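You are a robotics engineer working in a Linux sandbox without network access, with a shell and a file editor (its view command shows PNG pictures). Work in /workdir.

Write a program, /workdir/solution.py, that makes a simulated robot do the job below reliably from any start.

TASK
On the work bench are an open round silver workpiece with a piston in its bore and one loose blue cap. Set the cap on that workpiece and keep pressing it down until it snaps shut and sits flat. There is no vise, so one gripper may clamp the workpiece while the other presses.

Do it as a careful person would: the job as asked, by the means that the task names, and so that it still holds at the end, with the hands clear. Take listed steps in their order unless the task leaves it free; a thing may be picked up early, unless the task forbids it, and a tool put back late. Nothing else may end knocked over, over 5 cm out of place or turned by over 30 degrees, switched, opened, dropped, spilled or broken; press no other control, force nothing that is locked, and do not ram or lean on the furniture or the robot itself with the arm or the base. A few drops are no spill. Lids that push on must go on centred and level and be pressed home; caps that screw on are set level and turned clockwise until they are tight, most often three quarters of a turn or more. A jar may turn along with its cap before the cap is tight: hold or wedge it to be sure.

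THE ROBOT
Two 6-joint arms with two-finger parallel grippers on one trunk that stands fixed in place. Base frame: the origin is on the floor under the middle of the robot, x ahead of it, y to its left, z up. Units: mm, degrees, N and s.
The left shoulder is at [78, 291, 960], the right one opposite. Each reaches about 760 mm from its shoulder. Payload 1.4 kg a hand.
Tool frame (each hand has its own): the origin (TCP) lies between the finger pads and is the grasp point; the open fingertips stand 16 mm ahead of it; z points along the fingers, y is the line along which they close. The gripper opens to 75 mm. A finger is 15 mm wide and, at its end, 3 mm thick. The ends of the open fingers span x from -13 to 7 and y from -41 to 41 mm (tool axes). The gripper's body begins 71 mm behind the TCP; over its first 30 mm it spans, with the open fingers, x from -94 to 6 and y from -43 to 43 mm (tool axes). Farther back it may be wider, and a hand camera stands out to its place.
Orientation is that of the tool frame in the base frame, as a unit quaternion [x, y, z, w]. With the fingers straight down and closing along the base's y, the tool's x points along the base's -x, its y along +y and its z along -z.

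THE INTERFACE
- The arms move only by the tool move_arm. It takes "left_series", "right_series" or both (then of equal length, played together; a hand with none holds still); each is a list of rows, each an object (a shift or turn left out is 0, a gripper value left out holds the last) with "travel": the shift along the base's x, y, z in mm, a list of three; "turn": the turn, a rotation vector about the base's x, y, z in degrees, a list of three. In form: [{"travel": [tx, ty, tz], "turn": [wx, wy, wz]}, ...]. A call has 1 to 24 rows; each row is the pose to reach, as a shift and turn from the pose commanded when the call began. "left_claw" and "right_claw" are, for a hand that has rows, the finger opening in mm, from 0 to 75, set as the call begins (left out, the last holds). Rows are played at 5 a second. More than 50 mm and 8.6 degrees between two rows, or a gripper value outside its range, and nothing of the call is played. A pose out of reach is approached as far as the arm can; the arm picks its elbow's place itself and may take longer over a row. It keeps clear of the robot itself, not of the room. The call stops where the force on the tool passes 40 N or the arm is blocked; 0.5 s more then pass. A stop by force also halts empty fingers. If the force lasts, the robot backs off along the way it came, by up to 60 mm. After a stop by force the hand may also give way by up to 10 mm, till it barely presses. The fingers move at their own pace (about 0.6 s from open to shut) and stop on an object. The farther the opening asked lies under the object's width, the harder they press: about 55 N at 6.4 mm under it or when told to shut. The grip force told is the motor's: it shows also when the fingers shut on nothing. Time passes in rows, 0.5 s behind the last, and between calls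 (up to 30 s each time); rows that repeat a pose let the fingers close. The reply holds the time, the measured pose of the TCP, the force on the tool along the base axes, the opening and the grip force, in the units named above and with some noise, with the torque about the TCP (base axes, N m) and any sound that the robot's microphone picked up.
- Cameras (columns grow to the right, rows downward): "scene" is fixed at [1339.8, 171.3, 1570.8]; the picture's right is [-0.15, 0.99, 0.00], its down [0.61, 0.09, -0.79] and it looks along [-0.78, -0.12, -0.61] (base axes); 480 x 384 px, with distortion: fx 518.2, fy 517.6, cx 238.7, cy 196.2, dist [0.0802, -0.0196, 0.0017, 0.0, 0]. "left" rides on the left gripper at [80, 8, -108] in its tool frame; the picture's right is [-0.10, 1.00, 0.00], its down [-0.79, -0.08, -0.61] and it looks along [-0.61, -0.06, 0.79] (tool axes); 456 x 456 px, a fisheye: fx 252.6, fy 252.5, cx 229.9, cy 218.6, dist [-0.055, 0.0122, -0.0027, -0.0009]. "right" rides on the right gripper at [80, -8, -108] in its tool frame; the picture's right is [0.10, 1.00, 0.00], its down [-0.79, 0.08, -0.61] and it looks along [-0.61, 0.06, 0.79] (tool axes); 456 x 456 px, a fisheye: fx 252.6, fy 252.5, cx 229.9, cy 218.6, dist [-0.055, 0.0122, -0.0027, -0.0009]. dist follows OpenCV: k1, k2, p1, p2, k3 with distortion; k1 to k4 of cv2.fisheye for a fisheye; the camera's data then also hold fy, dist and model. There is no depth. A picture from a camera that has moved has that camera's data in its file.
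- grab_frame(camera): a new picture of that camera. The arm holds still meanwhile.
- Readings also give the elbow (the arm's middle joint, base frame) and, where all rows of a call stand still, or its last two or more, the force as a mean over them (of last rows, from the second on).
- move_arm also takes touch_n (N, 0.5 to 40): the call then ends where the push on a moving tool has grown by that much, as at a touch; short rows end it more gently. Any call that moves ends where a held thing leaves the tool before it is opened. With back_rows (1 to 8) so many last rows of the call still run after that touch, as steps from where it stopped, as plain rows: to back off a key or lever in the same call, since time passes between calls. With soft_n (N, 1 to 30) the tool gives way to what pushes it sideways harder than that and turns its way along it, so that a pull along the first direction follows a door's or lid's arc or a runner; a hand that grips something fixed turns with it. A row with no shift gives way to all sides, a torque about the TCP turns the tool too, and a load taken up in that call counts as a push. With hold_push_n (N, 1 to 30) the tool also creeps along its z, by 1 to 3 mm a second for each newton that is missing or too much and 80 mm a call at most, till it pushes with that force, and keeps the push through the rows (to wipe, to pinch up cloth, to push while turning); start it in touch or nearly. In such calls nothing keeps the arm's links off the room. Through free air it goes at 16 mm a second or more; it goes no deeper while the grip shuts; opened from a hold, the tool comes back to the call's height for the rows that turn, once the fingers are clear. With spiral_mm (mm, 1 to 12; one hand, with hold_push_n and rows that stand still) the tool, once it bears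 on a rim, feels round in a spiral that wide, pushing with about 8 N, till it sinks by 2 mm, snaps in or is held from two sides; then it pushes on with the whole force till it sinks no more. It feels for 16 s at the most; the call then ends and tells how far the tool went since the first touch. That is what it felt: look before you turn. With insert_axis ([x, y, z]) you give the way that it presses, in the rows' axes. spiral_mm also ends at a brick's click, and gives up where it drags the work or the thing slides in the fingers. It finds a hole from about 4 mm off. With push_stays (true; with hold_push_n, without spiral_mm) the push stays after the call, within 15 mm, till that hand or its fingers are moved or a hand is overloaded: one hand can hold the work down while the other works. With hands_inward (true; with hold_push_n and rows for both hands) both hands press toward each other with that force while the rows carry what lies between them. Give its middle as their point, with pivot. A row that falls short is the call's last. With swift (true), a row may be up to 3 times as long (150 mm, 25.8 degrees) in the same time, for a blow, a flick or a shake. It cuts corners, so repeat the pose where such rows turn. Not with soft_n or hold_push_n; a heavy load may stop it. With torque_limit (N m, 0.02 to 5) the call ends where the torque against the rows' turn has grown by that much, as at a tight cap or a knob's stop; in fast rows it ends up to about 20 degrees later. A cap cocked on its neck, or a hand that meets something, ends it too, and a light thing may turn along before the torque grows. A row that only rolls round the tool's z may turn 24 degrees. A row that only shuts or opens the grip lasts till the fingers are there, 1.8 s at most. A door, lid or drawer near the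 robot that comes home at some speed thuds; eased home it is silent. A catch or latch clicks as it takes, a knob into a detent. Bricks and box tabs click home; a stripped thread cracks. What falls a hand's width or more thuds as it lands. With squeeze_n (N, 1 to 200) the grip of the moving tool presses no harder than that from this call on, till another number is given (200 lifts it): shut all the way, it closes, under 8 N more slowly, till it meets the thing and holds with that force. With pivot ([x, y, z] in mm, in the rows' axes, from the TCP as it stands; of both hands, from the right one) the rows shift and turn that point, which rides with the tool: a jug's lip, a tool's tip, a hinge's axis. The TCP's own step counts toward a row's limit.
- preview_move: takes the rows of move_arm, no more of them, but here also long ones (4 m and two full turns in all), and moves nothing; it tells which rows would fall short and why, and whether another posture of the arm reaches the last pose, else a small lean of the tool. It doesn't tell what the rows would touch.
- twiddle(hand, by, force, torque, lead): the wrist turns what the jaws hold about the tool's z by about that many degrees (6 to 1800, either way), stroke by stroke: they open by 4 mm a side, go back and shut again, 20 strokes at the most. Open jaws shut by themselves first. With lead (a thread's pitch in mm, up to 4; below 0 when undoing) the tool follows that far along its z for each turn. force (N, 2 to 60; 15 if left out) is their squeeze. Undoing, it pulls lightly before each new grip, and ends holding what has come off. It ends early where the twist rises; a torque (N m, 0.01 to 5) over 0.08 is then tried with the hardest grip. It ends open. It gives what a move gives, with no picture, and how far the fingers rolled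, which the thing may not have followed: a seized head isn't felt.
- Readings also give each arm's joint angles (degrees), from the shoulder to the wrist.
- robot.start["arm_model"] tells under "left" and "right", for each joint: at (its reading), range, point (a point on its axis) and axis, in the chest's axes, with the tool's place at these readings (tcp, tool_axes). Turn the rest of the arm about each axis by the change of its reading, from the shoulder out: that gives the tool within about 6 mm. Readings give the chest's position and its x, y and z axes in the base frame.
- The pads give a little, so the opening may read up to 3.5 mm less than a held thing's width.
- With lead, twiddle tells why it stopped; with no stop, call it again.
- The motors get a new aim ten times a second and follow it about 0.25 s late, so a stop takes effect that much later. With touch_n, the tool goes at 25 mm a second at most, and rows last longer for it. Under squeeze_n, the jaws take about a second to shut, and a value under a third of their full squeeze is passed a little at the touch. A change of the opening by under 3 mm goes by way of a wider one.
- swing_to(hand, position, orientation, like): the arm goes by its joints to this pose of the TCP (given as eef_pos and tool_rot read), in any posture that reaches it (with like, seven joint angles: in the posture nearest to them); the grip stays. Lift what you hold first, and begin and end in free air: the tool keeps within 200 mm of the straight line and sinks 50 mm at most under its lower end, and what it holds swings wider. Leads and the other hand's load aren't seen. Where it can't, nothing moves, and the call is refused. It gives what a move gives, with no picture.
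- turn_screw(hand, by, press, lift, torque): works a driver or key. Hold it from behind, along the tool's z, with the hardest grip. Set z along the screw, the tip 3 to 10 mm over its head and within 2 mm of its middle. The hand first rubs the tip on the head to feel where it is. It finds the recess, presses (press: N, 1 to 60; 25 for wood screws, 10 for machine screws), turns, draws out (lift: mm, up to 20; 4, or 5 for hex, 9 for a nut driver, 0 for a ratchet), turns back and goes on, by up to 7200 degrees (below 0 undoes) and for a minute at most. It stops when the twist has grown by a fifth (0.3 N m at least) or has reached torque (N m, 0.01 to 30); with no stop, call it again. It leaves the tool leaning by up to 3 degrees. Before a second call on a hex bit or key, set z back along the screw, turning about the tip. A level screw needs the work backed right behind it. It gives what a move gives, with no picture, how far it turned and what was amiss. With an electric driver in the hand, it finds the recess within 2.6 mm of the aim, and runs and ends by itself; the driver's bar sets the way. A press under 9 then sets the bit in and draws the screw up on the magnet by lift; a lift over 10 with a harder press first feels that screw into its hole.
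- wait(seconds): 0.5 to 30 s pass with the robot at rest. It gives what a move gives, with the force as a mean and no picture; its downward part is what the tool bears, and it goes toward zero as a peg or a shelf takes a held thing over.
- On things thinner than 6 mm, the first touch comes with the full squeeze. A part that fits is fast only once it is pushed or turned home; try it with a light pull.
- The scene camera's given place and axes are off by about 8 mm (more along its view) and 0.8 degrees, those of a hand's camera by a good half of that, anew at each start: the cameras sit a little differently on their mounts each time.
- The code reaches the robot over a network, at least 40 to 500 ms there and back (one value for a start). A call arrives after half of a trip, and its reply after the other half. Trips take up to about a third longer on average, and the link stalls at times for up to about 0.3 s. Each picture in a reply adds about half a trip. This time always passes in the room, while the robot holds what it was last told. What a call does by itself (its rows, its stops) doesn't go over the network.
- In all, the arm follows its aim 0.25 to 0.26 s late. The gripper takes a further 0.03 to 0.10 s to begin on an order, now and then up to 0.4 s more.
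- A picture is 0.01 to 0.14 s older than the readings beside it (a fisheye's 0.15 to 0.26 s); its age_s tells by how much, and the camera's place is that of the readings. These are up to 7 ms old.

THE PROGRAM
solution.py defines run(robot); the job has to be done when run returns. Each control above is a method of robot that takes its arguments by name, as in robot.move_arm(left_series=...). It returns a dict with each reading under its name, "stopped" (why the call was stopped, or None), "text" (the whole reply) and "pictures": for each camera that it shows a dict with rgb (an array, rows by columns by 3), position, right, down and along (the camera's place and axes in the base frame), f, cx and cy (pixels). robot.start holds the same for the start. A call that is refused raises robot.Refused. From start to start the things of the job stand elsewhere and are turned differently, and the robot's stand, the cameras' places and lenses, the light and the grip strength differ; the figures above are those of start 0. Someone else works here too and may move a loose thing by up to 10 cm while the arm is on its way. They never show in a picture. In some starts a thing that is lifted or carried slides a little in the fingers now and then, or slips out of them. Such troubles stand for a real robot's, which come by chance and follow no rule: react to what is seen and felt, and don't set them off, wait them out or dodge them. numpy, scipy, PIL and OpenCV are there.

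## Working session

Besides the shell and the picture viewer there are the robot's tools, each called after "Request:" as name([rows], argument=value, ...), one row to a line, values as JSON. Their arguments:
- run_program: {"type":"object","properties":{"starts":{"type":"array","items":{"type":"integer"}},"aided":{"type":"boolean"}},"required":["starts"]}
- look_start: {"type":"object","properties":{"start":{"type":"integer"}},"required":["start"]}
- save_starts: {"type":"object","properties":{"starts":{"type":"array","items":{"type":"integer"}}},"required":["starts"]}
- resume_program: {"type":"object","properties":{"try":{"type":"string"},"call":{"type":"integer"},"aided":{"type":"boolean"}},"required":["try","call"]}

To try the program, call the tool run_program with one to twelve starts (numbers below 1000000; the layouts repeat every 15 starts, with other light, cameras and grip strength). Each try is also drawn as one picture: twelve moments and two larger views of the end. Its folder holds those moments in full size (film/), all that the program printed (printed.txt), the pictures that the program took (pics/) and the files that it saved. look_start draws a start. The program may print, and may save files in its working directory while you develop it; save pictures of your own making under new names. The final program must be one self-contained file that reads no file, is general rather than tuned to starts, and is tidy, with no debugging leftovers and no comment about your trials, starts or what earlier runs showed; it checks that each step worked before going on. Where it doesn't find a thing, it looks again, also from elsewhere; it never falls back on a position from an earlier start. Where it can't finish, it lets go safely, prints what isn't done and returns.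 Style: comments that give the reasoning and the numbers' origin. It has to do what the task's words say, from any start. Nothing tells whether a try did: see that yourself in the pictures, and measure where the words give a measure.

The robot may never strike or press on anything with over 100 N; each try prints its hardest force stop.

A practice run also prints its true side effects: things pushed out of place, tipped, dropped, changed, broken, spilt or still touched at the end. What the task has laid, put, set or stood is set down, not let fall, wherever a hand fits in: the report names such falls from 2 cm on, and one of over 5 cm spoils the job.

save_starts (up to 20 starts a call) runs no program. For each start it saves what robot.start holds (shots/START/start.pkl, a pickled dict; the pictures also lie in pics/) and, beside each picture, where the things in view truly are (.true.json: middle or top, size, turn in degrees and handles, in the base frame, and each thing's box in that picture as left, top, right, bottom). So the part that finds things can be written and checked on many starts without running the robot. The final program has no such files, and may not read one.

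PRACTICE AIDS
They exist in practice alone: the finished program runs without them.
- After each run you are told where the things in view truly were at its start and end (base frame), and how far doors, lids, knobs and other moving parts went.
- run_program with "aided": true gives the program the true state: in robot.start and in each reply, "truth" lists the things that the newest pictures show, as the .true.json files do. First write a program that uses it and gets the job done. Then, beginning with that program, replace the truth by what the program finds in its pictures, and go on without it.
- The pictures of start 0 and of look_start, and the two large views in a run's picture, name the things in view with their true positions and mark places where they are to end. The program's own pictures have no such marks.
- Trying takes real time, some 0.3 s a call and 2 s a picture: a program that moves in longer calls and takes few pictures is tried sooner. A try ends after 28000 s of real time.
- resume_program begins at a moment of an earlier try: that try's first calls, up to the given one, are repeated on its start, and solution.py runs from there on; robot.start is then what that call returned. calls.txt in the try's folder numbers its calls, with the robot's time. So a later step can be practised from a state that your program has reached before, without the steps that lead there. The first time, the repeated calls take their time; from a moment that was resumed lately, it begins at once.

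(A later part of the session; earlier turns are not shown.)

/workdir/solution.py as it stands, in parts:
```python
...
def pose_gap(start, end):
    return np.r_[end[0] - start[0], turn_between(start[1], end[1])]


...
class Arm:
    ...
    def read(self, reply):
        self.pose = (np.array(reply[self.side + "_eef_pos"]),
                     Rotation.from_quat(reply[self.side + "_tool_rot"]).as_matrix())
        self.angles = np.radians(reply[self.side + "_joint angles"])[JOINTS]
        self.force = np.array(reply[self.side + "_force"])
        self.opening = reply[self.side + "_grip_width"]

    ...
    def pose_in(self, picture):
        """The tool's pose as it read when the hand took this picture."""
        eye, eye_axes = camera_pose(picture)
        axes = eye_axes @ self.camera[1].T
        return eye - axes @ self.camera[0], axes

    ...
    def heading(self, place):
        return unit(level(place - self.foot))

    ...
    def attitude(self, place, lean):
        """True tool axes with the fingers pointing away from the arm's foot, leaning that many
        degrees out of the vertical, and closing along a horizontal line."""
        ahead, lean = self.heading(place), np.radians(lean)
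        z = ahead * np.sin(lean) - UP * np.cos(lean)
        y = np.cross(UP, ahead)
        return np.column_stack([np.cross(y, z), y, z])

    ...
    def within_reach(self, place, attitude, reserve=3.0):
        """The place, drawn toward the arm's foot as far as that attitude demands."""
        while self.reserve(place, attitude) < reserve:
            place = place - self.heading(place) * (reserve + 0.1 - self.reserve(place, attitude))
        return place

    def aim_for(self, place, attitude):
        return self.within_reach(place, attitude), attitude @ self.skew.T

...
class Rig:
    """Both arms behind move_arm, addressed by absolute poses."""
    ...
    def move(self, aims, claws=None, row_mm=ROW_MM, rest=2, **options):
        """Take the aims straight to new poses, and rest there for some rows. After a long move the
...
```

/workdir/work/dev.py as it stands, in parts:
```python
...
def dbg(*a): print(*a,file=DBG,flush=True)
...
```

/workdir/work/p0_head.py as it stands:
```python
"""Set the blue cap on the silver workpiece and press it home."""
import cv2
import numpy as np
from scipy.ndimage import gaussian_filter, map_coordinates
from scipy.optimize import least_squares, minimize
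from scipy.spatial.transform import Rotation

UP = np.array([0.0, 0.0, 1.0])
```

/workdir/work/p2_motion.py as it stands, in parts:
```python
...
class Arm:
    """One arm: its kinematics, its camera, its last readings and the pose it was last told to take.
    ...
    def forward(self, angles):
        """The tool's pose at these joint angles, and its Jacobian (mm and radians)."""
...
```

Request:
run_program(starts=[52], aided=true)

```text
start 52: the program ran to its end; ended at 67 s after 48 calls; force stops 0; side effects: none; picture: runs/038_start52/film.png
truly, at the start (base frame, mm): capped workpiece middle [621.0, 50.0, 797.0], turned -90.0 degrees; fitted piston middle [621.0, 50.0, 800.0], turned -170.0 degrees; cap middle [660.0, -80.0, 791.0], turned -90.0 degrees
truly, at the end (base frame, mm): capped workpiece middle [621.0, 50.0, 797.0], turned -90.0 degrees; cap middle [660.0, -80.0, 791.0], turned -90.0 degrees; fitted piston middle [621.0, 50.0, 800.0], turned -170.0 degrees; hex key middle [860.0, -160.0, 787.0], turned -70.0 degrees; sponge middle [841.0, 20.0, 801.0]; piston middle [862.0, -278.0, 798.0], turned -90.0 degrees; piston middle [876.0, -314.0, 798.0], turned -90.0 degrees; piston middle [859.0, -370.0, 798.0], turned -90.0 degrees
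[-6.9 -3.5 -3.6] 
share 1.0 reserve 3.8
    t 32.6 [18.3 48.4 28.7 71.8 90.1  0.3] err [ -3.3  -1.1 -10.2] [-0.5  1.7  0. ] F [-23.8  -6.6 -18.2] 
    t 33.8 [18.3 48.4 28.7 71.8 90.1  0.3] err [ -3.3  -1.2 -10.2] [-0.5  1.7  0. ] F [-21.5  -7.8 -16.9] 
    t 34.9 [18.3 48.4 28.7 71.8 90.1  0.3] err [ -3.3  -1.2 -10.3] [-0.5  1.7  0. ] F [-23.2  -6.  -17.4] 
    t 36.1 [18.3 48.5 28.7 71.8 90.1  0.3] err [ -3.2  -1.3 -10.4] [-0.5  1.7  0. ] F [-24.   -7.5 -17.9] 
    t 37.2 [18.3 48.5 28.7 71.8 90.1  0.3] err [ -3.2  -1.3 -10.5] [-0.5  1.7  0. ] F [-22.9  -6.2 -17.3] 
    t 38.4 [18.3 48.5 28.7 71.8 90.1  0.3] err [ -3.2  -1.3 -10.6] [-0.5  1.9  0. ] F [-22.5  -6.9 -17.8] 
    t 39.5 [18.3 48.5 28.7 71.8 90.1  0.3] err [ -3.2  -1.4 -10.7] [-0.5  1.9  0. ] F [-23.4  -6.8 -16.5] 
    t 40.7 [18.3 48.5 28.7 71.8 90.1  0.3] err [ -3.1  -1.4 -10.7] [-0.5  1.9  0. ] F [-22.8  -7.4 -16.3] 
    t 41.8 [18.3 48.5 28.7 71.8 90.1  0.3] err [ -2.9  -1.6 -10.8] [-0.5  1.9  0. ] F [-22.8  -6.4 -17.9] 
    t 46.8 [39.8  9.5 94.8 84.2 82.5 38.7] err [-1.7 -1.3 -1.1] [-0.2  0.2  0. ] F [4.3 2.4 2.4] 
    t 47.9 [39.8  9.5 94.8 84.2 82.5 38.7] err [-1.8 -1.3 -1.1] [-0.2  0.2  0. ] F [4.8 3.2 2.2] 
    t 49.1 [39.8  9.5 94.8 84.2 82.5 38.7] err [-1.8 -1.4 -1.2] [-0.3  0.2  0. ] F [4.4 3.3 2.1] 
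    t 54.2 [18.3 46.6 29.7 73.8 89.9  0.3] err [1.2 0.4 2.8] [ 0.3 -0.5  0.1] F [-11.9  -3.6  -7.1] 
    t 55.3 [18.3 46.6 29.7 73.8 89.9  0.3] err [1.2 0.3 2.8] [ 0.3 -0.5 -0. ] F [-11.   -3.4  -6.8] 
    t 56.4 [18.2 46.6 29.7 73.8 89.9  0.3] err [1.3 0.3 2.9] [ 0.3 -0.5 -0. ] F [-11.9  -3.6  -7.8] 
    t 57.6 [18.2 46.7 29.7 73.8 89.9  0.3] err [1.3 0.3 2.9] [ 0.3 -0.5 -0. ] F [-10.   -3.   -7.3] 
    t 58.7 [18.2 46.7 29.7 73.8 89.9  0.3] err [1.4 0.3 2.9] [ 0.3 -0.5 -0. ] F [-10.   -3.5  -7.3] 
    t 59.9 [18.2 46.7 29.7 73.8 89.9  0.3] err [1.5 0.2 2.9] [ 0.3 -0.5 -0. ] F [-10.4  -3.5  -7.2] 
    t 61.0 [18.2 46.7 29.6 73.8 89.9  0.3] err [1.5 0.2 2.9] [ 0.3 -0.5 -0. ] F [-9.8 -2.4 -7.5] 
    t 62.2 [18.2 46.7 29.6 73.8 89.9  0.3] err [1.6 0.2 2.9] [ 0.3 -0.5 -0. ] F [-9.8 -3.4 -7. ] 
    t 63.3 [18.2 46.7 29.6 73.8 89.9  0.3] err [1.6 0.2 2.9] [ 0.3 -0.6 -0. ] F [-10.1  -2.   -7.2] 
    t 64.5 [18.2 46.7 29.6 73.8 89.9  0.3] err [1.7 0.2 2.9] [ 0.3 -0.6 -0. ] F [-10.3  -4.   -7.2] 
    t 65.6 [18.2 46.7 29.6 73.8 89.9  0.3] err [1.7 0.2 2.9] [ 0.3 -0.6 -0. ] F [-10.3  -2.6  -5.9] 
    t 66.7 [18.2 46.7 29.6 73.8 89.9  0.3] err [1.7 0.4 2.7] [ 0.3 -0.6 -0. ] F [-9.2 -2.5 -7.7]
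```

```bash
cd /workdir; head -30 runs/038_start52/printed.txt; python3 - <<'E'
import pickle,numpy as np
np.set_printoptions(precision=2,suppress=True,linewidth=170)
for s in (52,41,0):
    S=pickle.load(open('shots/%d/start.pkl'%s,'rb'))
    m=S['arm_model']['right']
    print(s,{k:np.array(v) for k,v in m.items() if k in('at','range','point')})
E
```

```text
start t 1.1 [40.6  9.8 86.8 82.6 89.4 40.6] err [0.1 0.  0. ] [0.1 0.  0. ] F [ 0.5 -0.3  0.3] 
[ 561.5 -134.5 1011.2] -26.610315910187865
[ 527.8 -145.6 1011.2]
share 0.3 reserve 74.7
    t 4.9 [32.2 17.2 76.4 79.5 91.6 26.7] err [-1.7 -0.4  1.9] [ 0.3 -0.2 -0.1] F [-3. -2. -2.] 
    t 6.1 [32.2 17.2 76.4 79.5 91.6 26.7] err [-1.7 -0.4  1.9] [ 0.3 -0.2 -0.1] F [-3.2 -1.5 -1.8] 
    t 7.3 [32.2 17.2 76.3 79.5 91.6 26.7] err [-1.6 -0.4  2. ] [ 0.3 -0.2 -0.1] F [-2.9 -1.  -1.8] 
share 0.6 reserve 45.8
    t 11.1 [25.7 26.5 63.1 76.6 92.1 14.4] err [-2.   0.8  2.9] [ 0.3 -0.5  0.2] F [-4.5 -1.1 -0.6] 
    t 12.3 [25.7 26.5 63.1 76.6 92.1 14.4] err [-2.   0.8  2.9] [ 0.3 -0.5  0.2] F [-3.8 -1.1 -1.9] 
    t 13.4 [25.7 26.5 63.1 76.6 92.1 14.4] err [-1.9  0.8  2.9] [ 0.3 -0.5  0.2] F [-4.5 -0.1 -2. ] 
share 0.8 reserve 25.1
    t 17.2 [21.9 34.9 50.4 76.2 91.9  7.2] err [-0.2  0.7  3.4] [-0.1 -1.  -0.2] F [-7.3 -1.8 -2.7] 
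    t 18.4 [21.9 34.9 50.4 76.2 91.9  7.2] err [-0.1  0.6  3.4] [-0.1 -1.  -0.2] F [-6.3 -1.8 -3.3] 
    t 19.5 [21.9 34.9 50.3 76.2 91.9  7.2] err [-0.1  0.6  3.4] [-0.1 -1.  -0.2] F [-5.7 -1.9 -3.4] 
share 0.9 reserve 14.3
    t 23.1 [19.9 40.5 41.5 77.8 91.   3.6] err [-1.  -0.7  2.7] [-0.  -0.4 -0.3] F [-8.7 -2.5 -4.6] 
    t 24.3 [19.9 40.5 41.5 77.8 91.   3.6] err [-1.  -0.7  2.7] [-0.  -0.4 -0.3] F [-6.9 -2.3 -3.6] 
    t 25.4 [19.9 40.5 41.5 77.8 91.   3.6] err [-0.9 -0.8  2.8] [-0.  -0.4 -0.3] F [-7.4 -1.9 -3.5] 
share 0.95 reserve 8.7
    t 27.9 [19.2 43.6 36.3 76.9 90.5  2. ] err [5.8 3.3 3.8] [ 0.7 -2.2 -0.2] F [-7.9 -2.1 -4.3] 
    t 29.0 [19.2 43.6 36.3 76.9 90.5  2. ] err [5.8 3.3 3.8] [ 0.7 -2.2 -0.2] F [-7.2 -2.3 -4.9] 
    t 30.2 [19.2 43.6 36.2 76.9 90.5  2. ] err [5.9 3.3 3.9] [ 0.7 -2.2 -0.2] F [-6.9 -3.5 -3.6] 
share 1.0 reserve 3.8
    t 32.6 [18.3 48.4 28.7 71.8 90.1  0.3] err [ -3.3  -1.1 -10.2] [-0.5  1.7  0. ] F [-23.8  -6.6 -18.2] 
    t 33.8 [18.3 48.4 28.7 71.8 90.1  0.3] err [ -3.3  -1.2 -10.2] [-0.5  1.7  0. ] F [-21.5  -7.8 -16.9] 
    t 34.9 [18.3 48.4 28.7 71.8 90.1  0.3] err [ -3.3  -1.2 -10.3] [-0.5  1.7  0. ] F [-23.2  -6.  -17.4] 
    t 36.1 [18.3 48.5 28.7 71.8 90.1  0.3] err [ -3.2  -1.3 -10.4] [-0.5  1.7  0. ] F [-24.   -7.5 -17.9] 
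    t 37.2 [18.3 48.5 28.7 71.8 90.1  0.3] err [ -3.2  -1.3 -10.5] [-0.5  1.7  0. ] F [-22.9  -6.2 -17.3] 
    t 38.4 [18.3 48.5 28.7 71.8 90.1  0.3] err [ -3.2  -1.3 -10.6] [-0.5  1.9  0. ] F [-22.5  -6.9 -17.8] 
52 {'at': array([40.63,  9.83,  0.  , 86.8 , 82.59, 89.43, 40.56]), 'range': array([[-148.,  173.],
       [ -88.,  118.],
       [   0.,    0.],
       [   2.,  175.],
       [ -88.,   88.],
       [   2.,  178.],
       [-118.,  118.]]), 'point': array([[  60. , -300. ,  -40.9],
       [  75.2, -287. ,    0. ],
       [  75.2, -287. ,    0. ],
       [ 109.3, -257.6,  260.1],
       [ 299.3,  -94.6,  291.5],
       [ 330.1,  -68.3,  218. ],
       [ 300.2,  -93.4,  182.2]])}
41 {'at': array([41.  , 11.3 ,  0.  , 82.1 , 86.35, 90.17, 40.88]), 'range': array([[-148.,  173.],
       [ -88.,  118.],
       [   0.,    0.],
       [   2.,  175.],
       [ -88.,   88.],
       [   2.,  178.],
       [-118.,  118.]]), 'point': array([[  60. , -300. ,  -40.9],
       [  75.1, -286.9,    0. ],
       [  75.1, -286.9,    0. ],
       [ 114.1, -252.9,  258.9],
       [ 301.4,  -90.1,  304.3],
       [ 331.4,  -64. ,  230.4],
       [ 301.8,  -89.9,  195. ]])}
0 {'at': array([40.5 ,  9.33,  0.  , 89.68, 80.87, 89.64, 40.38]), 'range': array([[-148.,  173.],
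       [ -88.,  118.],
       [   0.,    0.],
       [   2.,  175.],
       [ -88.,   88.],
       [   2.,  178.],
       [-118.,  118.]]), 'point': array([[  60. , -300. ,  -40.9],
       [  75.2, -287. ,    0. ],
       [  75.2, -287. ,    0. ],
       [ 107.7, -259.2,  260.5],
       [ 298.9,  -95.9,  281.4],
       [ 329. ,  -70.2,  207.5],
       [ 298.9,  -95.6,  172.1]])}
```

```bash
cd /workdir; cat > work/x7.py <<'E'


def run(robot):
    rig = Rig(robot); arm = rig.arms[0]
    def show(tag, r=None):
        r = r or robot.wait(seconds=0.5)
        arm.read(r); g = pose_gap(arm.aim, arm.pose)
        print(tag, 't %.1f' % r['t'], np.degrees(arm.angles), 'err', g[:3], np.degrees(g[3:]), 'F', arm.force, r['stopped'] or '')
    aims = {}
    for a in rig.arms:
        place = np.array([arm.span + 150, 0, a.home[0][2]]) + a.outward * 100; place = place - a.heading(place) * 110
        aims[a] = a.aim_for(place, a.attitude(place, 22.0))
    rig.move(aims, claws={a: 75.0 for a in rig.arms})
    g = pose_gap(arm.aim, arm.pose); print(np.degrees(arm.angles), g[:3], np.degrees(g[3:]))
    for k in range(14):
        r = robot.grab_frame(camera='right'); p = arm.pose_in(r['pictures']['right']); g = pose_gap(arm.aim, p)
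        print('pic', r.get('t'), g[:3], np.degrees(g[3:]), r['pictures']['right'].get('age_s'))
    for k in range(10): show('   ')
E
cat work/p[0-4]_*.py work/dev.py work/x7.py > solution.py
```

```text
(no output)
```

Request:
run_program(starts=[52], aided=true)

```text
start 52: the program ran to its end; ended at 18 s after 25 calls; force stops 0; side effects: none; picture: runs/039_start52/film.png
truly, at the start (base frame, mm): capped workpiece middle [621.0, 50.0, 797.0], turned -90.0 degrees; fitted piston middle [621.0, 50.0, 800.0], turned -170.0 degrees; cap middle [660.0, -80.0, 791.0], turned -90.0 degrees
truly, at the end (base frame, mm): capped workpiece middle [621.0, 50.0, 797.0], turned -90.0 degrees; fitted piston middle [621.0, 50.0, 800.0], turned -170.0 degrees; cap middle [660.0, -80.0, 791.0], turned -90.0 degrees; sponge middle [841.0, 20.0, 801.0]; steel parts dish middle [876.0, 150.0, 806.0], turned -90.0 degrees; hex key middle [860.0, -160.0, 787.0], turned -70.0 degrees; piston middle [862.0, -278.0, 798.0], turned -90.0 degrees; piston middle [876.0, -314.0, 798.0], turned -90.0 degrees; piston middle [859.0, -370.0, 798.0], turned -90.0 degrees; piston tray middle [895.0, -330.0, 793.0], turned -90.0 degrees
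[18.1 46.9 30.6 74.  90.2  0. ] [0. 0. 0.] [0. 0. 0.]
pic None [ 0.  -0.2  0.2] [0. 0. 0.] 0.189
pic None [ 0.2 -0.2  0.4] [ 0. -0.  0.] 0.188
pic None [ 0.2 -0.2  0.4] [ 0. -0.  0.] 0.16
pic None [0.8 0.3 2.2] [ 0.1 -0.3  0. ] 0.179
pic None [1.  0.4 2.6] [ 0.2 -0.4  0. ] 0.189
pic None [1.  0.4 2.6] [ 0.2 -0.4  0. ] 0.184
pic None [1.  0.4 2.6] [ 0.2 -0.4  0. ] 0.17
pic None [1.  0.4 2.6] [ 0.2 -0.4  0. ] 0.189
pic None [1.1 0.4 2.6] [ 0.2 -0.4  0. ] 0.174
pic None [1.1 0.4 2.6] [ 0.2 -0.4  0. ] 0.16
pic None [1.1 0.4 2.6] [ 0.2 -0.4  0. ] 0.172
pic None [1.1 0.4 2.6] [ 0.2 -0.4  0. ] 0.161
pic None [1.  0.2 2.5] [ 0.2 -0.4  0. ] 0.19
pic None [1.  0.1 2.5] [ 0.2 -0.4  0. ] 0.176
    t 8.0 [18.1 47.  30.1 74.  90.2  0. ] err [1.2 0.3 2.6] [ 0.3 -0.3  0.1] F [-10.2  -2.8  -7.4] 
    t 9.2 [18.1 47.  30.  74.  90.2  0. ] err [1.3 0.3 2.6] [ 0.3 -0.3  0.1] F [-9.3 -3.4 -7.1] 
    t 10.3 [18.1 47.  30.  74.  90.2  0. ] err [1.4 0.3 2.6] [ 0.3 -0.3  0.1] F [-10.2  -3.3  -7.3] 
    t 11.5 [18.1 47.  30.  74.  90.2  0. ] err [1.4 0.2 2.6] [ 0.3 -0.4  0.1] F [-9.7 -1.9 -6.8] 
    t 12.6 [18.1 47.  30.  74.  90.2  0. ] err [1.5 0.2 2.6] [ 0.3 -0.4  0.1] F [-10.4  -1.2  -7.2] 
    t 13.8 [18.1 47.  30.  74.  90.2  0. ] err [1.5 0.2 2.7] [ 0.3 -0.4  0.1] F [-10.5  -3.   -7.5] 
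    t 14.9 [18.1 47.  30.  74.  90.2  0. ] err [1.6 0.2 2.7] [ 0.3 -0.4  0.1] F [-8.9 -3.  -6.6] 
    t 16.0 [18.  47.  29.9 74.  90.2  0. ] err [1.6 0.2 2.7] [ 0.3 -0.4  0.1] F [-8.8 -2.6 -6.6] 
    t 17.2 [18.  47.  29.9 74.  90.2  0. ] err [1.7 0.2 2.7] [ 0.3 -0.4  0.1] F [-9.3 -2.1 -6.8] 
    t 18.3 [18.  47.  29.9 74.  90.2  0. ] err [1.7 0.2 2.7] [ 0.3 -0.4  0.1] F [-9.6 -2.9 -6.7]
```

```bash
cd /workdir; cat runs/039_start52/dbg.txt | cut -c1-200; grep "^  t" runs/038_start52/dbg.txt | cut -c1-200; cat runs/039_start52/calls.txt | head -3; ls runs | tail -5
```

```text
  t 3.6 r at [ 549.9 -140.8 1019.8] err [22.1  4.9  8.6] [ 1.8 -6.3 -0.3] F [-12.1  -3.1  -7.3] w 74.8 q3 31
  t 3.6 l at [553.8 135.3 964.8] err [ 0.3 -1.9 -2.3] [0.5 0.2 0.3] F [ 5.3 -2.6  2.4] w 75.1 q3 23
  t 3.8 r at [ 336.2 -108.1 1013.1] err [-1.8 -0.4  1.9] [ 0.3 -0.2 -0.1] F [-2.2 -1.4 -1. ] w 74.8 q3 76
  t 10.0 r at [ 417.2 -123.  1014.1] err [-2.1  0.9  2.9] [ 0.3 -0.5  0.2] F [-4.3 -1.3 -2. ] w 74.8 q3 63
  t 16.1 r at [ 473.3 -134.1 1014.6] err [-0.2  0.7  3.4] [-0.1 -1.  -0.2] F [-6.4 -1.8 -4. ] w 74.8 q3 50
  t 22.0 r at [ 499.6 -141.  1012.1] err [-1.1 -0.8  0.9] [-0.  -0.3 -0.3] F [-8.9 -2.6 -4.7] w 74.8 q3 42
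  t 26.7 r at [ 519.9 -139.6 1015. ] err [5.7 3.3 3.8] [ 0.7 -2.2 -0.2] F [-8.3 -1.8 -4.6] w 74.8 q3 36
  t 31.4 r at [ 566.  -132.7 1029.7] err [38.2 12.9 18.5] [  3.4 -10.4  -0.3] F [-11.6  -3.4  -8.8] w 74.8 q3 27
  t 45.7 r at [ 219.9 -102.8  991.6] err [-36.7 -11.4 -19.6] [-0.2 11.2  0.5] F [5.2 3.5 1.7] w 74.8 q3 94
  t 53.0 r at [ 549.8 -137.9 1024.3] err [22.   7.7 13.1] [ 2.4 -6.9 -0.2] F [-11.9  -4.3  -8.3] w 74.8 q3 30
1 3.6 s move_arm
2 3.8 s grab_frame
3 4.0 s grab_frame
036_start52
036_start53
036_start54
038_start52
039_start52
```

```bash
cd /workdir; cat > work/t40.py <<'E'
import pickle,sys
src=''.join(open('/workdir/work/'+f).read() for f in('p0_head.py','p1_camera.py','p2_motion.py'))
exec(src); dbg=lambda *a:0
np.set_printoptions(precision=1,suppress=True,linewidth=170)
def ik(arm,pose,q):
    for _ in range(300):
        p,J=arm.forward(q); g=pose_gap(p,pose); W=np.diag([1,1,1,200,200,200.])
        q=q+0.3*np.linalg.lstsq(np.vstack([W@J,3*np.eye(6)]),np.r_[W@g,np.zeros(6)],rcond=None)[0]
    return q,pose_gap(arm.forward(q)[0],pose)
for s in (52,41,0,3,7):
    S=pickle.load(open('/workdir/shots/%d/start.pkl'%s,'rb'))
    for side in('right','left'):
        a=Arm(side,S)
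        place=np.array([a.span+150,0,1011.2])+a.outward*100; place=place-a.heading(place)*110
        aim=a.aim_for(place,a.attitude(place,22.))
        q,g=ik(a,aim,a.angles)
        print(s,side,'span %.1f'%a.span,a.from_wrist,a.shoulder,aim[0],np.degrees(q),g[:3],'model-read',a.forward(a.angles)[0][0]-a.tcp)
S=pickle.load(open('/workdir/shots/52/start.pkl','rb')); a=Arm('right',S)
for q in ([18.1,46.9,30.6,74,90.2,0],[18.3,48.4,28.7,71.8,90.1,.3],[19.2,43.6,36.3,76.9,90.5,2],[19.9,40.5,41.5,77.8,91,3.6]):
    p=a.forward(np.radians(q))[0]; print(p[0],np.degrees(np.arccos(-p[1][2,2])))
E
python3 work/t40.py
```

```text
52 right span 516.3 [ 43.5   0.  240.4] (np.float64(20.001000375021256), np.float64(959.9)) [ 527.8 -145.7 1011.2] [18.3 49.9 25.2 82.8 90.  -0. ] [0. 0. 0.] model-read [-0.  -0.  -0.1]
52 left span 516.3 [ 43.8   0.  240.3] (np.float64(20.02498479500045), np.float64(959.9)) [ 527.7  145.7 1011.2] [18.2 49.7 25.8 82.5 90.  -0. ] [-0. -0.  0.] model-read [-0.4 -0.1  0.1]
41 right span 516.3 [ 44.2   0.  240.4] (np.float64(19.990498142487613), np.float64(960.0)) [ 527.4 -145.8 1011.2] [18.3 49.3 26.5 82.2 90.   0. ] [-0. -0. -0.] model-read [-0.  -0.1 -0.1]
41 left span 516.3 [ 44.2   0.  240.4] (np.float64(19.954197952481064), np.float64(960.0)) [ 527.4  145.8 1011.2] [18.2 49.2 26.7 82.1 90.  -0. ] [ 0. -0. -0.] model-read [0.3 0.2 0. ]
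0 right span 516.3 [ 43.7   0.  240.3] (np.float64(20.00100037502125), np.float64(959.8)) [ 527.7 -145.7 1011.2] [18.3 49.7 25.6 82.7 90.   0. ] [-0.  0. -0.] model-read [-0.5 -0.2 -0.1]
0 left span 516.2 [ 43.8   0.  240.3] (np.float64(19.990498142487592), np.float64(959.8)) [ 527.5  145.7 1011.2] [18.3 49.5 26.  82.5 90.   0. ] [0. 0. 0.] model-read [-0.1  0.4 -0.3]
3 right span 516.2 [ 43.8   0.  240.4] (np.float64(20.00025039844253), np.float64(960.1)) [ 527.5 -145.7 1011.2] [18.3 49.7 25.8 82.5 90.   0. ] [-0.  0.  0.] model-read [-0.  -0.2  0. ]
3 left span 516.2 [ 44.2   0.  240.2] (np.float64(19.969977865586163), np.float64(960.1)) [ 527.2  145.9 1011.2] [18.2 49.2 26.8 82.1 90.  -0. ] [0. 0. 0.] model-read [ 0.  -0.2  0.2]
7 right span 516.3 [ 43.6   0.  240.3] (np.float64(20.048192339390603), np.float64(960.2)) [ 527.8 -145.7 1011.2] [18.3 49.8 25.5 82.7 90.  -0. ] [-0.  0.  0.] model-read [-0.2 -0.2  0.2]
7 left span 516.3 [ 43.8   0.  240.3] (np.float64(19.982242516084135), np.float64(960.2)) [ 527.7  145.7 1011.2] [18.2 49.7 25.8 82.5 90.  -0. ] [-0.  0.  0.] model-read [-0.4  0.1  0.1]
[ 549.5 -140.6 1019.8] 28.50523923722495
[ 562.4 -133.9 1019.9] 31.104750249315543
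[ 519.7 -139.8 1015. ] 23.20965795530076
[ 499.5 -141.1 1013.5] 20.228210165870138
```

```bash
cd /workdir; cat > work/x7.py <<'E'


def ik(arm,pose,q):
    for _ in range(100):
        p,J=arm.forward(q); g=pose_gap(p,pose); W=np.diag([1,1,1,200,200,200.])
        q=q+0.5*np.linalg.lstsq(np.vstack([W@J,3*np.eye(6)]),np.r_[W@g,np.zeros(6)],rcond=None)[0]
    return q

def run(robot):
    rig = Rig(robot); arm = rig.arms[0]
    def show(tag):
        r = robot.wait(seconds=0.5)
        arm.read(r); g = pose_gap(arm.aim, arm.pose); q=ik(arm,arm.aim,arm.angles)
        print(tag, np.degrees(arm.angles[1:4]), 'dq', np.degrees(arm.angles-q)[1:4], 'err', g[:3], 'F', arm.force, 'T', r['right_wrist_torque'], r['stopped'] or '')
    place = np.array([666., -100, arm.home[0][2]]); place = place - arm.heading(place) * 110
    goal = arm.aim_for(place, arm.attitude(place, 22.0)); gap = pose_gap(arm.aim, goal)
    print(robot.preview_move(right_series=[{'travel': gap[:3].tolist(), 'turn': np.degrees(gap[3:]).tolist()}])['text'])
    for z, lean in ((1011, 22), (1011, 35), (860, 50)):
        place = np.array([800., -80, z]); att = arm.attitude(place, lean)
        print('z', z, 'lean', lean)
        for res in (40, 20, 14, 10, 7, 5, 3, 7, 14, 40):
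            try:
                rig.move({arm: (arm.within_reach(place, att, res), att)}, loaded=True, rest=4, row_mm=42 if res == 40 else 6)
            except Setback as e: print(str(e)[:90])
            show(' res %d' % res)
E
cat work/p[0-4]_*.py work/dev.py work/x7.py > solution.py
```

```text
(no output)
```

Request:
run_program(starts=[52], aided=true)

```text
start 52: the program ran to its end; ended at 93 s after 61 calls; force stops 1, the hardest at 40 N; side effects: none; picture: runs/040_start52/film.png
truly, at the start (base frame, mm): capped workpiece middle [621.0, 50.0, 797.0], turned -90.0 degrees; fitted piston middle [621.0, 50.0, 800.0], turned -170.0 degrees; cap middle [660.0, -80.0, 791.0], turned -90.0 degrees
truly, at the end (base frame, mm): capped workpiece middle [621.0, 50.0, 797.0], turned -90.0 degrees; cap middle [660.0, -80.0, 791.0], turned -90.0 degrees; fitted piston middle [621.0, 50.0, 800.0], turned -170.0 degrees; hex key middle [860.0, -160.0, 787.0], turned -70.0 degrees; sponge middle [841.0, 20.0, 801.0]; piston middle [862.0, -278.0, 798.0], turned -90.0 degrees; piston middle [876.0, -314.0, 798.0], turned -90.0 degrees; cross screwdriver middle [951.0, -90.0, 800.0], turned -86.0 degrees; piston middle [922.0, -284.0, 798.0], turned -90.0 degrees; piston tray middle [895.0, -330.0, 793.0], turned -90.0 degrees; piston middle [859.0, -370.0, 798.0], turned -90.0 degrees; piston middle [927.0, -345.0, 798.0], turned -90.0 degrees; piston middle [901.0, -376.0, 798.0], turned -90.0 degrees; steel parts dish middle [876.0, 150.0, 806.0], turned -90.0 degrees
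32.5 75.8] dq [-0.3  0.4 -3.8] err [14.1  4.4  4.1] F [ 1.2 -0.2 -1.9] T [0.17, -0.6, -0.01] 
 res 14 [41.5 40.4 77.8] dq [-0.3  0.3  1.8] err [-8.  -2.5  0.2] F [6.5 1.9 2.5] T [-0.08, 0.06, -0.06] 
 res 40 [30.6 58.2 71.1] dq [ 0.2 -0.7  2.5] err [-7.1 -2.1  0.5] F [8.1 1.7 4.1] T [-0.06, 0.02, -0.06] 
z 1011 lean 35
 res 40 [31.5 58.7 55.5] dq [-1.5 -0.2  2.4] err [-9.9 -2.7  9.4] F [-6.6 -2.  -2.3] T [-0.01, 0.03, 0.02] 
 res 20 [39.4 46.2 59.6] dq [-1.8  0.8  1.2] err [-7.7 -2.1  9.5] F [-6.6 -2.6 -3.4] T [0.01, -0.1, -0.01] 
 res 14 [42.4 41.2 61.6] dq [-1.8  1.1  0.9] err [-7.6 -2.1  8.3] F [-9.5 -3.2 -4.2] T [0.0, -0.06, 0.0] 
 res 10 [44.6 37.1 63.4] dq [-2.   1.3  0.8] err [-7.5 -2.4 10. ] F [-8.2 -2.4 -4. ] T [0.02, -0.06, 0.02] 
 res 7 [46.6 33.8 64.9] dq [-2.1  1.8  0.6] err [-7.8 -2.2  7.7] F [-8.8 -3.1 -5.5] T [0.0, -0.08, 0.02] 
 res 5 [48.8 29.8 66.8] dq [-1.5  0.8  1.1] err [-7.  -2.2  7.8] F [-7.9 -2.4 -3.5] T [0.01, -0.1, -0.01] 
 res 3 [50.4 30.1 68.3] dq [-1.9  5.   0.7] err [-14.2  -4.3 -11.5] F [-31.2  -9.8 -18.5] T [0.03, -0.07, 0.03] 
 res 7 [50.2 30.4 67.5] dq [ 1.5 -1.6  3.2] err [-7.1 -2.1 -9.7] F [11.9  3.6  4.1] T [-0.03, 0.1, 0.03] 
 res 14 [44.3 39.2 63.4] dq [ 0.1 -0.9  2.7] err [-8.3 -1.9 -0.4] F [8.8 2.2 3.4] T [-0.09, 0.11, 0.04] 
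 res 40 [33.4 57.6 56. ] dq [ 0.4 -1.3  2.9] err [-6.9 -1.4 -0.2] F [7.9 2.3 4.4] T [-0.08, 0.08, 0.03] 
z 860 lean 50
 res 40 [54.3 61.9 14.5] dq [-2.9  2.9  0.8] err [-9.4 -3.2  9.9] F [-5.4 -2.4  0.2] T [-0.01, 0.05, -0.01] 
 res 20 [60.9 49.4 19.5] dq [-3.3  3.9 -0.7] err [-6.  -2.1 12.8] F [-8.7 -2.7  0.7] T [0.02, -0.08, 0.01] 
 res 14 [62.8 45.6 21.3] dq [-4.2  5.4 -1.5] err [-7.1 -2.4 13.2] F [-8.8 -2.9  0. ] T [0.02, -0.09, 0.02] 
 res 10 [65.3 40.5 24.1] dq [-3.8  4.5 -0.8] err [-6.1 -1.9 13.6] F [-3.6 -2.   0.9] T [-0.03, -0.03, 0.02] 
 res 7 [66.5 38.3 25.1] dq [-4.5  6.  -1.7] err [-6.7 -1.9 13.4] F [-10.   -2.9  -0.7] T [-0.02, -0.08, 0.02] 
 res 5 [67.6 35.9 26.3] dq [-4.9  6.6 -2. ] err [-6.3 -1.8 13.9] F [-9.2 -4.2 -0.2] T [0.01, -0.06, -0.02] 
 res 3 [69.1 33.4 27.6] dq [-5.3  7.9 -2.5] err [-7.2 -1.9 11.2] F [-12.1  -3.6  -1.4] T [0.01, -0.08, -0.02] 
 res 7 [69.  36.8 26.5] dq [-2.   4.5 -0.3] err [-10.5  -3.2  -8.8] F [11.5  3.4 -0.7] T [-0.01, 0.05, -0.01] 
 res 14 [65.1 43.9 23. ] dq [-1.9  3.7  0.2] err [-10.4  -2.5  -5.6] F [8.5 2.4 0.5] T [-0.06, 0.06, 0.06] 
 res 40 [56.6 60.6 15.4] dq [-0.6  1.6  1.7] err [-11.2  -2.8  -8.8] F [12.1  3.5 -1.4] T [-0.02, 0.15, 0.0]
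```

```bash
cd /workdir; cat runs/040_start52/printed.txt | cut -c1-200
```

```text
every row is in reach
z 1011 lean 22
 res 40 [30.2 58.8 68.8] dq [-0.2 -0.1  0.2] err [ 0.2 -2.2  2.2] F [-7.2 -1.7 -3.7] T [0.01, -0.04, -0.06] 
 res 20 [37.8 46.5 73.1] dq [-1.   1.1 -0.7] err [-0.2 -1.9  2.4] F [-8.9 -2.1 -3.9] T [0.0, -0.09, -0.03] 
 res 14 [40.9 41.4 75.2] dq [-0.9  1.3 -0.8] err [ 0.  -1.3  2.1] F [-7.5 -2.6 -4.3] T [-0.02, -0.1, 0.01] 
 res 10 [43.3 37.4 76.9] dq [-0.9  1.5 -1. ] err [ 0.1 -1.5  1.1] F [-8.1 -3.6 -5. ] T [-0.01, -0.12, 0.01] 
 res 7 [45.6 32.7 75.2] dq [-0.7  0.6 -4.4] err [16.   3.3  7.9] F [-9.8 -2.7 -6.4] T [0.09, -0.54, 0.0] 
 res 5 [47.2 30.  73.8] dq [-0.8  0.9 -7.2] err [26.5  6.1 10.1] F [-9.6 -2.7 -6.8] T [0.21, -0.85, -0.02] 
stopped in row 5 (right hand): the force on the tool passed its limit at 40 N (the reading
 res 3 [50.5 27.9 71.3] dq [ 0.4 -0.8  1.2] err [-2.7 -0.7 -1.4] F [8.9 2.  2.3] T [-0.02, -0.09, -0.01] 
 res 7 [46.  32.5 75.8] dq [-0.3  0.4 -3.8] err [14.1  4.4  4.1] F [ 1.2 -0.2 -1.9] T [0.17, -0.6, -0.01] 
 res 14 [41.5 40.4 77.8] dq [-0.3  0.3  1.8] err [-8.  -2.5  0.2] F [6.5 1.9 2.5] T [-0.08, 0.06, -0.06] 
 res 40 [30.6 58.2 71.1] dq [ 0.2 -0.7  2.5] err [-7.1 -2.1  0.5] F [8.1 1.7 4.1] T [-0.06, 0.02, -0.06] 
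z 1011 lean 35
 res 40 [31.5 58.7 55.5] dq [-1.5 -0.2  2.4] err [-9.9 -2.7  9.4] F [-6.6 -2.  -2.3] T [-0.01, 0.03, 0.02] 
 res 20 [39.4 46.2 59.6] dq [-1.8  0.8  1.2] err [-7.7 -2.1  9.5] F [-6.6 -2.6 -3.4] T [0.01, -0.1, -0.01] 
 res 14 [42.4 41.2 61.6] dq [-1.8  1.1  0.9] err [-7.6 -2.1  8.3] F [-9.5 -3.2 -4.2] T [0.0, -0.06, 0.0] 
 res 10 [44.6 37.1 63.4] dq [-2.   1.3  0.8] err [-7.5 -2.4 10. ] F [-8.2 -2.4 -4. ] T [0.02, -0.06, 0.02] 
 res 7 [46.6 33.8 64.9] dq [-2.1  1.8  0.6] err [-7.8 -2.2  7.7] F [-8.8 -3.1 -5.5] T [0.0, -0.08, 0.02] 
 res 5 [48.8 29.8 66.8] dq [-1.5  0.8  1.1] err [-7.  -2.2  7.8] F [-7.9 -2.4 -3.5] T [0.01, -0.1, -0.01] 
 res 3 [50.4 30.1 68.3] dq [-1.9  5.   0.7] err [-14.2  -4.3 -11.5] F [-31.2  -9.8 -18.5] T [0.03, -0.07, 0.03] 
 res 7 [50.2 30.4 67.5] dq [ 1.5 -1.6  3.2] err [-7.1 -2.1 -9.7] F [11.9  3.6  4.1] T [-0.03, 0.1, 0.03] 
 res 14 [44.3 39.2 63.4] dq [ 0.1 -0.9  2.7] err [-8.3 -1.9 -0.4] F [8.8 2.2 3.4] T [-0.09, 0.11, 0.04] 
 res 40 [33.4 57.6 56. ] dq [ 0.4 -1.3  2.9] err [-6.9 -1.4 -0.2] F [7.9 2.3 4.4] T [-0.08, 0.08, 0.03] 
z 860 lean 50
 res 40 [54.3 61.9 14.5] dq [-2.9  2.9  0.8] err [-9.4 -3.2  9.9] F [-5.4 -2.4  0.2] T [-0.01, 0.05, -0.01] 
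 res 20 [60.9 49.4 19.5] dq [-3.3  3.9 -0.7] err [-6.  -2.1 12.8] F [-8.7 -2.7  0.7] T [0.02, -0.08, 0.01] 
 res 14 [62.8 45.6 21.3] dq [-4.2  5.4 -1.5] err [-7.1 -2.4 13.2] F [-8.8 -2.9  0. ] T [0.02, -0.09, 0.02] 
 res 10 [65.3 40.5 24.1] dq [-3.8  4.5 -0.8] err [-6.1 -1.9 13.6] F [-3.6 -2.   0.9] T [-0.03, -0.03, 0.02] 
 res 7 [66.5 38.3 25.1] dq [-4.5  6.  -1.7] err [-6.7 -1.9 13.4] F [-10.   -2.9  -0.7] T [-0.02, -0.08, 0.02] 
 res 5 [67.6 35.9 26.3] dq [-4.9  6.6 -2. ] err [-6.3 -1.8 13.9] F [-9.2 -4.2 -0.2] T [0.01, -0.06, -0.02] 
 res 3 [69.1 33.4 27.6] dq [-5.3  7.9 -2.5] err [-7.2 -1.9 11.2] F [-12.1  -3.6  -1.4] T [0.01, -0.08, -0.02] 
 res 7 [69.  36.8 26.5] dq [-2.   4.5 -0.3] err [-10.5  -3.2  -8.8] F [11.5  3.4 -0.7] T [-0.01, 0.05, -0.01] 
 res 14 [65.1 43.9 23. ] dq [-1.9  3.7  0.2] err [-10.4  -2.5  -5.6] F [8.5 2.4 0.5] T [-0.06, 0.06, 0.06] 
 res 40 [56.6 60.6 15.4] dq [-0.6  1.6  1.7] err [-11.2  -2.8  -8.8] F [12.1  3.5 -1.4] T [-0.02, 0.15, 0.0] 
```

View /workdir/runs/040_start52/film.png

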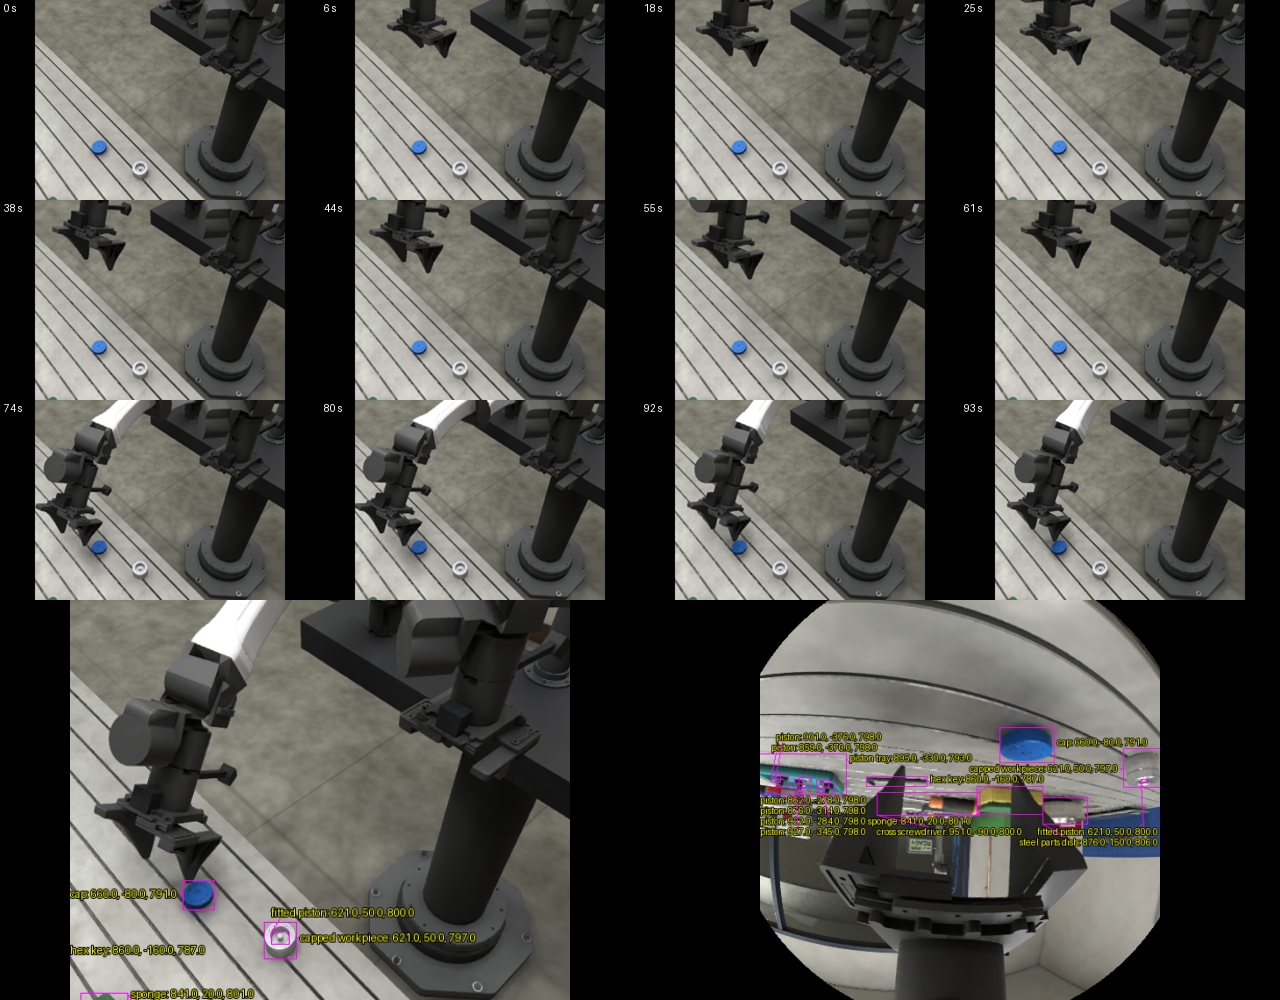

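View /workdir/shots/52/pics/000_scene.png

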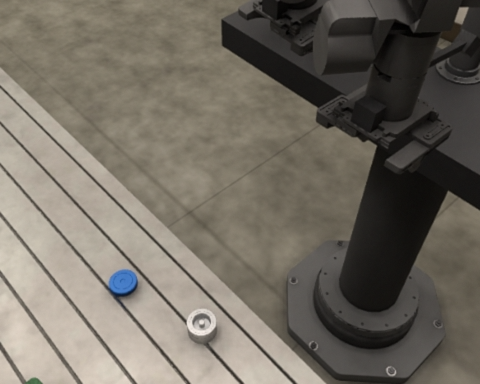

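```bash
cd /workdir; python3 - <<'E'
import re,glob,numpy as np
for d in sorted(glob.glob('runs/0[23]*')):
    try: L=open(d+'/dbg.txt').read().split('\n')
    except: continue
    out=[]
    for side in 'rl':
        R=[]
        for l in L:
            m=re.search(r't ([\d.]+) %s at \[(.*?)\] err \[(.*?)\] \[(.*?)\] F \[(.*?)\] w .* q3 (\d+)'%side,l)
            if m: R.append([float(m[6]),np.linalg.norm(np.array(m[5].split(),float)),np.linalg.norm(np.array(m[4].split(),float))])
        if R:
            R=np.array(R); i=R[:,0].argmin(); out.append('%s minq3 %2d F %4.1f rot %.1f | maxF %4.1f (q3 %d) maxrot %.1f'%(side,*R[i],R[:,1].max(),R[R[:,1].argmax(),0],R[:,2].max()))
    print(d[5:],'   '.join(out))
E
```

```text
020_start3 r minq3 35 F  7.2 rot 0.8 | maxF 12.2 (q3 47) maxrot 13.3   l minq3 25 F  6.5 rot 0.3 | maxF  6.5 (q3 25) maxrot 0.3
020_start7 r minq3 27 F 13.3 rot 2.3 | maxF 13.3 (q3 27) maxrot 5.7   l minq3 26 F  7.5 rot 0.4 | maxF  7.5 (q3 26) maxrot 0.9
021_start0 r minq3 19 F  2.8 rot 0.2 | maxF  7.8 (q3 31) maxrot 3.5   l minq3 22 F  9.3 rot 0.4 | maxF 12.2 (q3 68) maxrot 17.6
021_start2 r minq3 39 F  9.3 rot 1.3 | maxF 13.1 (q3 52) maxrot 11.4   l minq3 24 F 12.6 rot 8.3 | maxF 12.6 (q3 24) maxrot 8.3
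021_start5 r minq3 23 F  3.7 rot 17.1 | maxF 14.4 (q3 39) maxrot 17.1   l minq3 24 F  6.4 rot 0.7 | maxF  6.4 (q3 24) maxrot 0.7
021_start7 r minq3 27 F 12.7 rot 2.5 | maxF 13.3 (q3 50) maxrot 14.1   l minq3 25 F  5.6 rot 0.6 | maxF  5.6 (q3 25) maxrot 1.2
022_start3 r minq3 44 F  1.7 rot 0.6 | maxF 15.1 (q3 61) maxrot 16.1   l minq3 25 F  2.7 rot 0.7 | maxF  2.7 (q3 25) maxrot 0.9
022_start5 r minq3 21 F  2.2 rot 1.5 | maxF 10.1 (q3 36) maxrot 17.5   l minq3 24 F  6.4 rot 0.7 | maxF  7.5 (q3 85) maxrot 0.7
022_start8 r minq3 27 F  4.0 rot 0.7 | maxF 12.1 (q3 49) maxrot 14.7   l minq3 26 F  6.5 rot 1.1 | maxF  6.5 (q3 26) maxrot 1.1
024_start1 r minq3 16 F  1.7 rot 0.4 | maxF 14.5 (q3 27) maxrot 4.8   l minq3 26 F  2.4 rot 0.2 | maxF 18.2 (q3 51) maxrot 6.7
024_start10 r minq3 26 F  7.3 rot 0.9 | maxF 11.3 (q3 42) maxrot 8.5   l minq3 25 F  8.1 rot 0.4 | maxF  8.1 (q3 25) maxrot 0.6
024_start13 r minq3 38 F  6.6 rot 1.0 | maxF  7.1 (q3 48) maxrot 3.9   l minq3 23 F  5.5 rot 0.9 | maxF  9.2 (q3 45) maxrot 4.7
024_start3 r minq3 27 F  0.8 rot 0.6 | maxF 11.9 (q3 48) maxrot 8.1   l minq3 26 F  9.3 rot 0.8 | maxF  9.3 (q3 26) maxrot 0.8
025_start1 r minq3 15 F  1.9 rot 0.9 | maxF 11.2 (q3 28) maxrot 4.0   l minq3 25 F  7.7 rot 0.5 | maxF 10.4 (q3 36) maxrot 5.1
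025_start21 r minq3 39 F  2.7 rot 1.4 | maxF 14.7 (q3 53) maxrot 4.5   l minq3 19 F  6.6 rot 2.2 | maxF  6.6 (q3 19) maxrot 2.2
025_start25 r minq3  3 F  4.5 rot 0.8 | maxF 14.1 (q3 54) maxrot 7.2   l minq3 25 F  8.4 rot 0.5 | maxF 12.5 (q3 29) maxrot 1.1
025_start27 r minq3 35 F  8.2 rot 0.6 | maxF  8.9 (q3 48) maxrot 5.2   l minq3 27 F  8.1 rot 0.4 | maxF  8.1 (q3 27) maxrot 0.7
025_start29 r minq3 15 F  0.9 rot 0.3 | maxF 12.8 (q3 44) maxrot 3.8   l minq3 14 F  3.2 rot 1.5 | maxF 15.7 (q3 29) maxrot 3.2
025_start3 r minq3 35 F  2.2 rot 0.4 | maxF  9.1 (q3 50) maxrot 4.4   l minq3 26 F  3.1 rot 0.6 | maxF  4.2 (q3 93) maxrot 0.6
026_start29 
027_start29 
028_start29 
030_start25 r minq3 26 F  8.8 rot 6.8 | maxF  9.7 (q3 40) maxrot 7.8
031_start25 r minq3 24 F  4.7 rot 0.6 | maxF 12.6 (q3 36) maxrot 6.4   l minq3 26 F  9.3 rot 0.3 | maxF  9.3 (q3 26) maxrot 0.5
031_start29 r minq3 28 F  9.0 rot 0.6 | maxF 10.1 (q3 44) maxrot 5.6   l minq3 29 F 12.6 rot 1.0 | maxF 12.6 (q3 29) maxrot 1.0
031_start40 r minq3 21 F  2.5 rot 0.3 | maxF  3.5 (q3 97) maxrot 1.1   l minq3 20 F  6.1 rot 0.7 | maxF  6.3 (q3 23) maxrot 1.0
031_start41 r minq3 14 F  4.1 rot 1.5 | maxF 16.2 (q3 29) maxrot 6.6   l minq3 27 F  1.9 rot 0.7 | maxF 13.5 (q3 37) maxrot 4.9
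031_start45 r minq3 19 F  3.6 rot 1.0 | maxF  9.2 (q3 55) maxrot 4.6   l minq3 25 F  5.2 rot 0.4 | maxF  8.8 (q3 67) maxrot 4.7
031_start48 r minq3 41 F  2.0 rot 0.9 | maxF  8.2 (q3 53) maxrot 4.4   l minq3 25 F  5.2 rot 0.4 | maxF  5.2 (q3 25) maxrot 0.4
033_start41 r minq3 18 F  5.9 rot 0.4 | maxF 13.9 (q3 29) maxrot 1.9
034_start41 r minq3 18 F  3.3 rot 0.4 | maxF 10.3 (q3 23) maxrot 1.6
035_start41 r minq3 32 F  4.6 rot 0.6 | maxF 12.1 (q3 32) maxrot 1.4
036_start40 r minq3 25 F  5.3 rot 0.7 | maxF 12.2 (q3 35) maxrot 6.7   l minq3 28 F  9.8 rot 0.8 | maxF  9.8 (q3 28) maxrot 0.8
036_start41 r minq3 25 F  6.9 rot 0.7 | maxF 13.7 (q3 43) maxrot 3.7   l minq3 22 F  6.8 rot 1.4 | maxF  8.5 (q3 53) maxrot 5.0
036_start46 r minq3 24 F  5.0 rot 1.2 | maxF  9.6 (q3 42) maxrot 3.7   l minq3 17 F  2.1 rot 0.6 | maxF  9.1 (q3 54) maxrot 5.2
036_start50 r minq3 27 F  0.7 rot 0.5 | maxF 15.0 (q3 46) maxrot 7.5   l minq3 27 F  5.2 rot 0.7 | maxF  5.2 (q3 27) maxrot 0.7
036_start51 r minq3 24 F  8.9 rot 1.2 | maxF  9.6 (q3 31) maxrot 3.6   l minq3 18 F  5.8 rot 1.8 | maxF  5.8 (q3 18) maxrot 1.8
036_start52 r minq3 24 F  7.2 rot 8.7 | maxF 28.8 (q3 28) maxrot 24.8   l minq3 23 F  6.1 rot 0.5 | maxF  6.1 (q3 23) maxrot 0.8
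036_start53 r minq3 25 F  4.9 rot 0.7 | maxF  9.0 (q3 50) maxrot 4.5   l minq3 27 F 10.1 rot 1.0 | maxF 10.1 (q3 27) maxrot 1.0
036_start54 r minq3 23 F  5.6 rot 0.7 | maxF  8.6 (q3 54) maxrot 4.3   l minq3 26 F 10.4 rot 1.8 | maxF 10.4 (q3 26) maxrot 1.8
038_start52 r minq3 27 F 15.0 rot 10.9 | maxF 15.1 (q3 30) maxrot 11.2
039_start52 r minq3 31 F 14.5 rot 6.6 | maxF 14.5 (q3 31) maxrot 6.6   l minq3 23 F  6.4 rot 0.6 | maxF  6.4 (q3 23) maxrot 0.6
```

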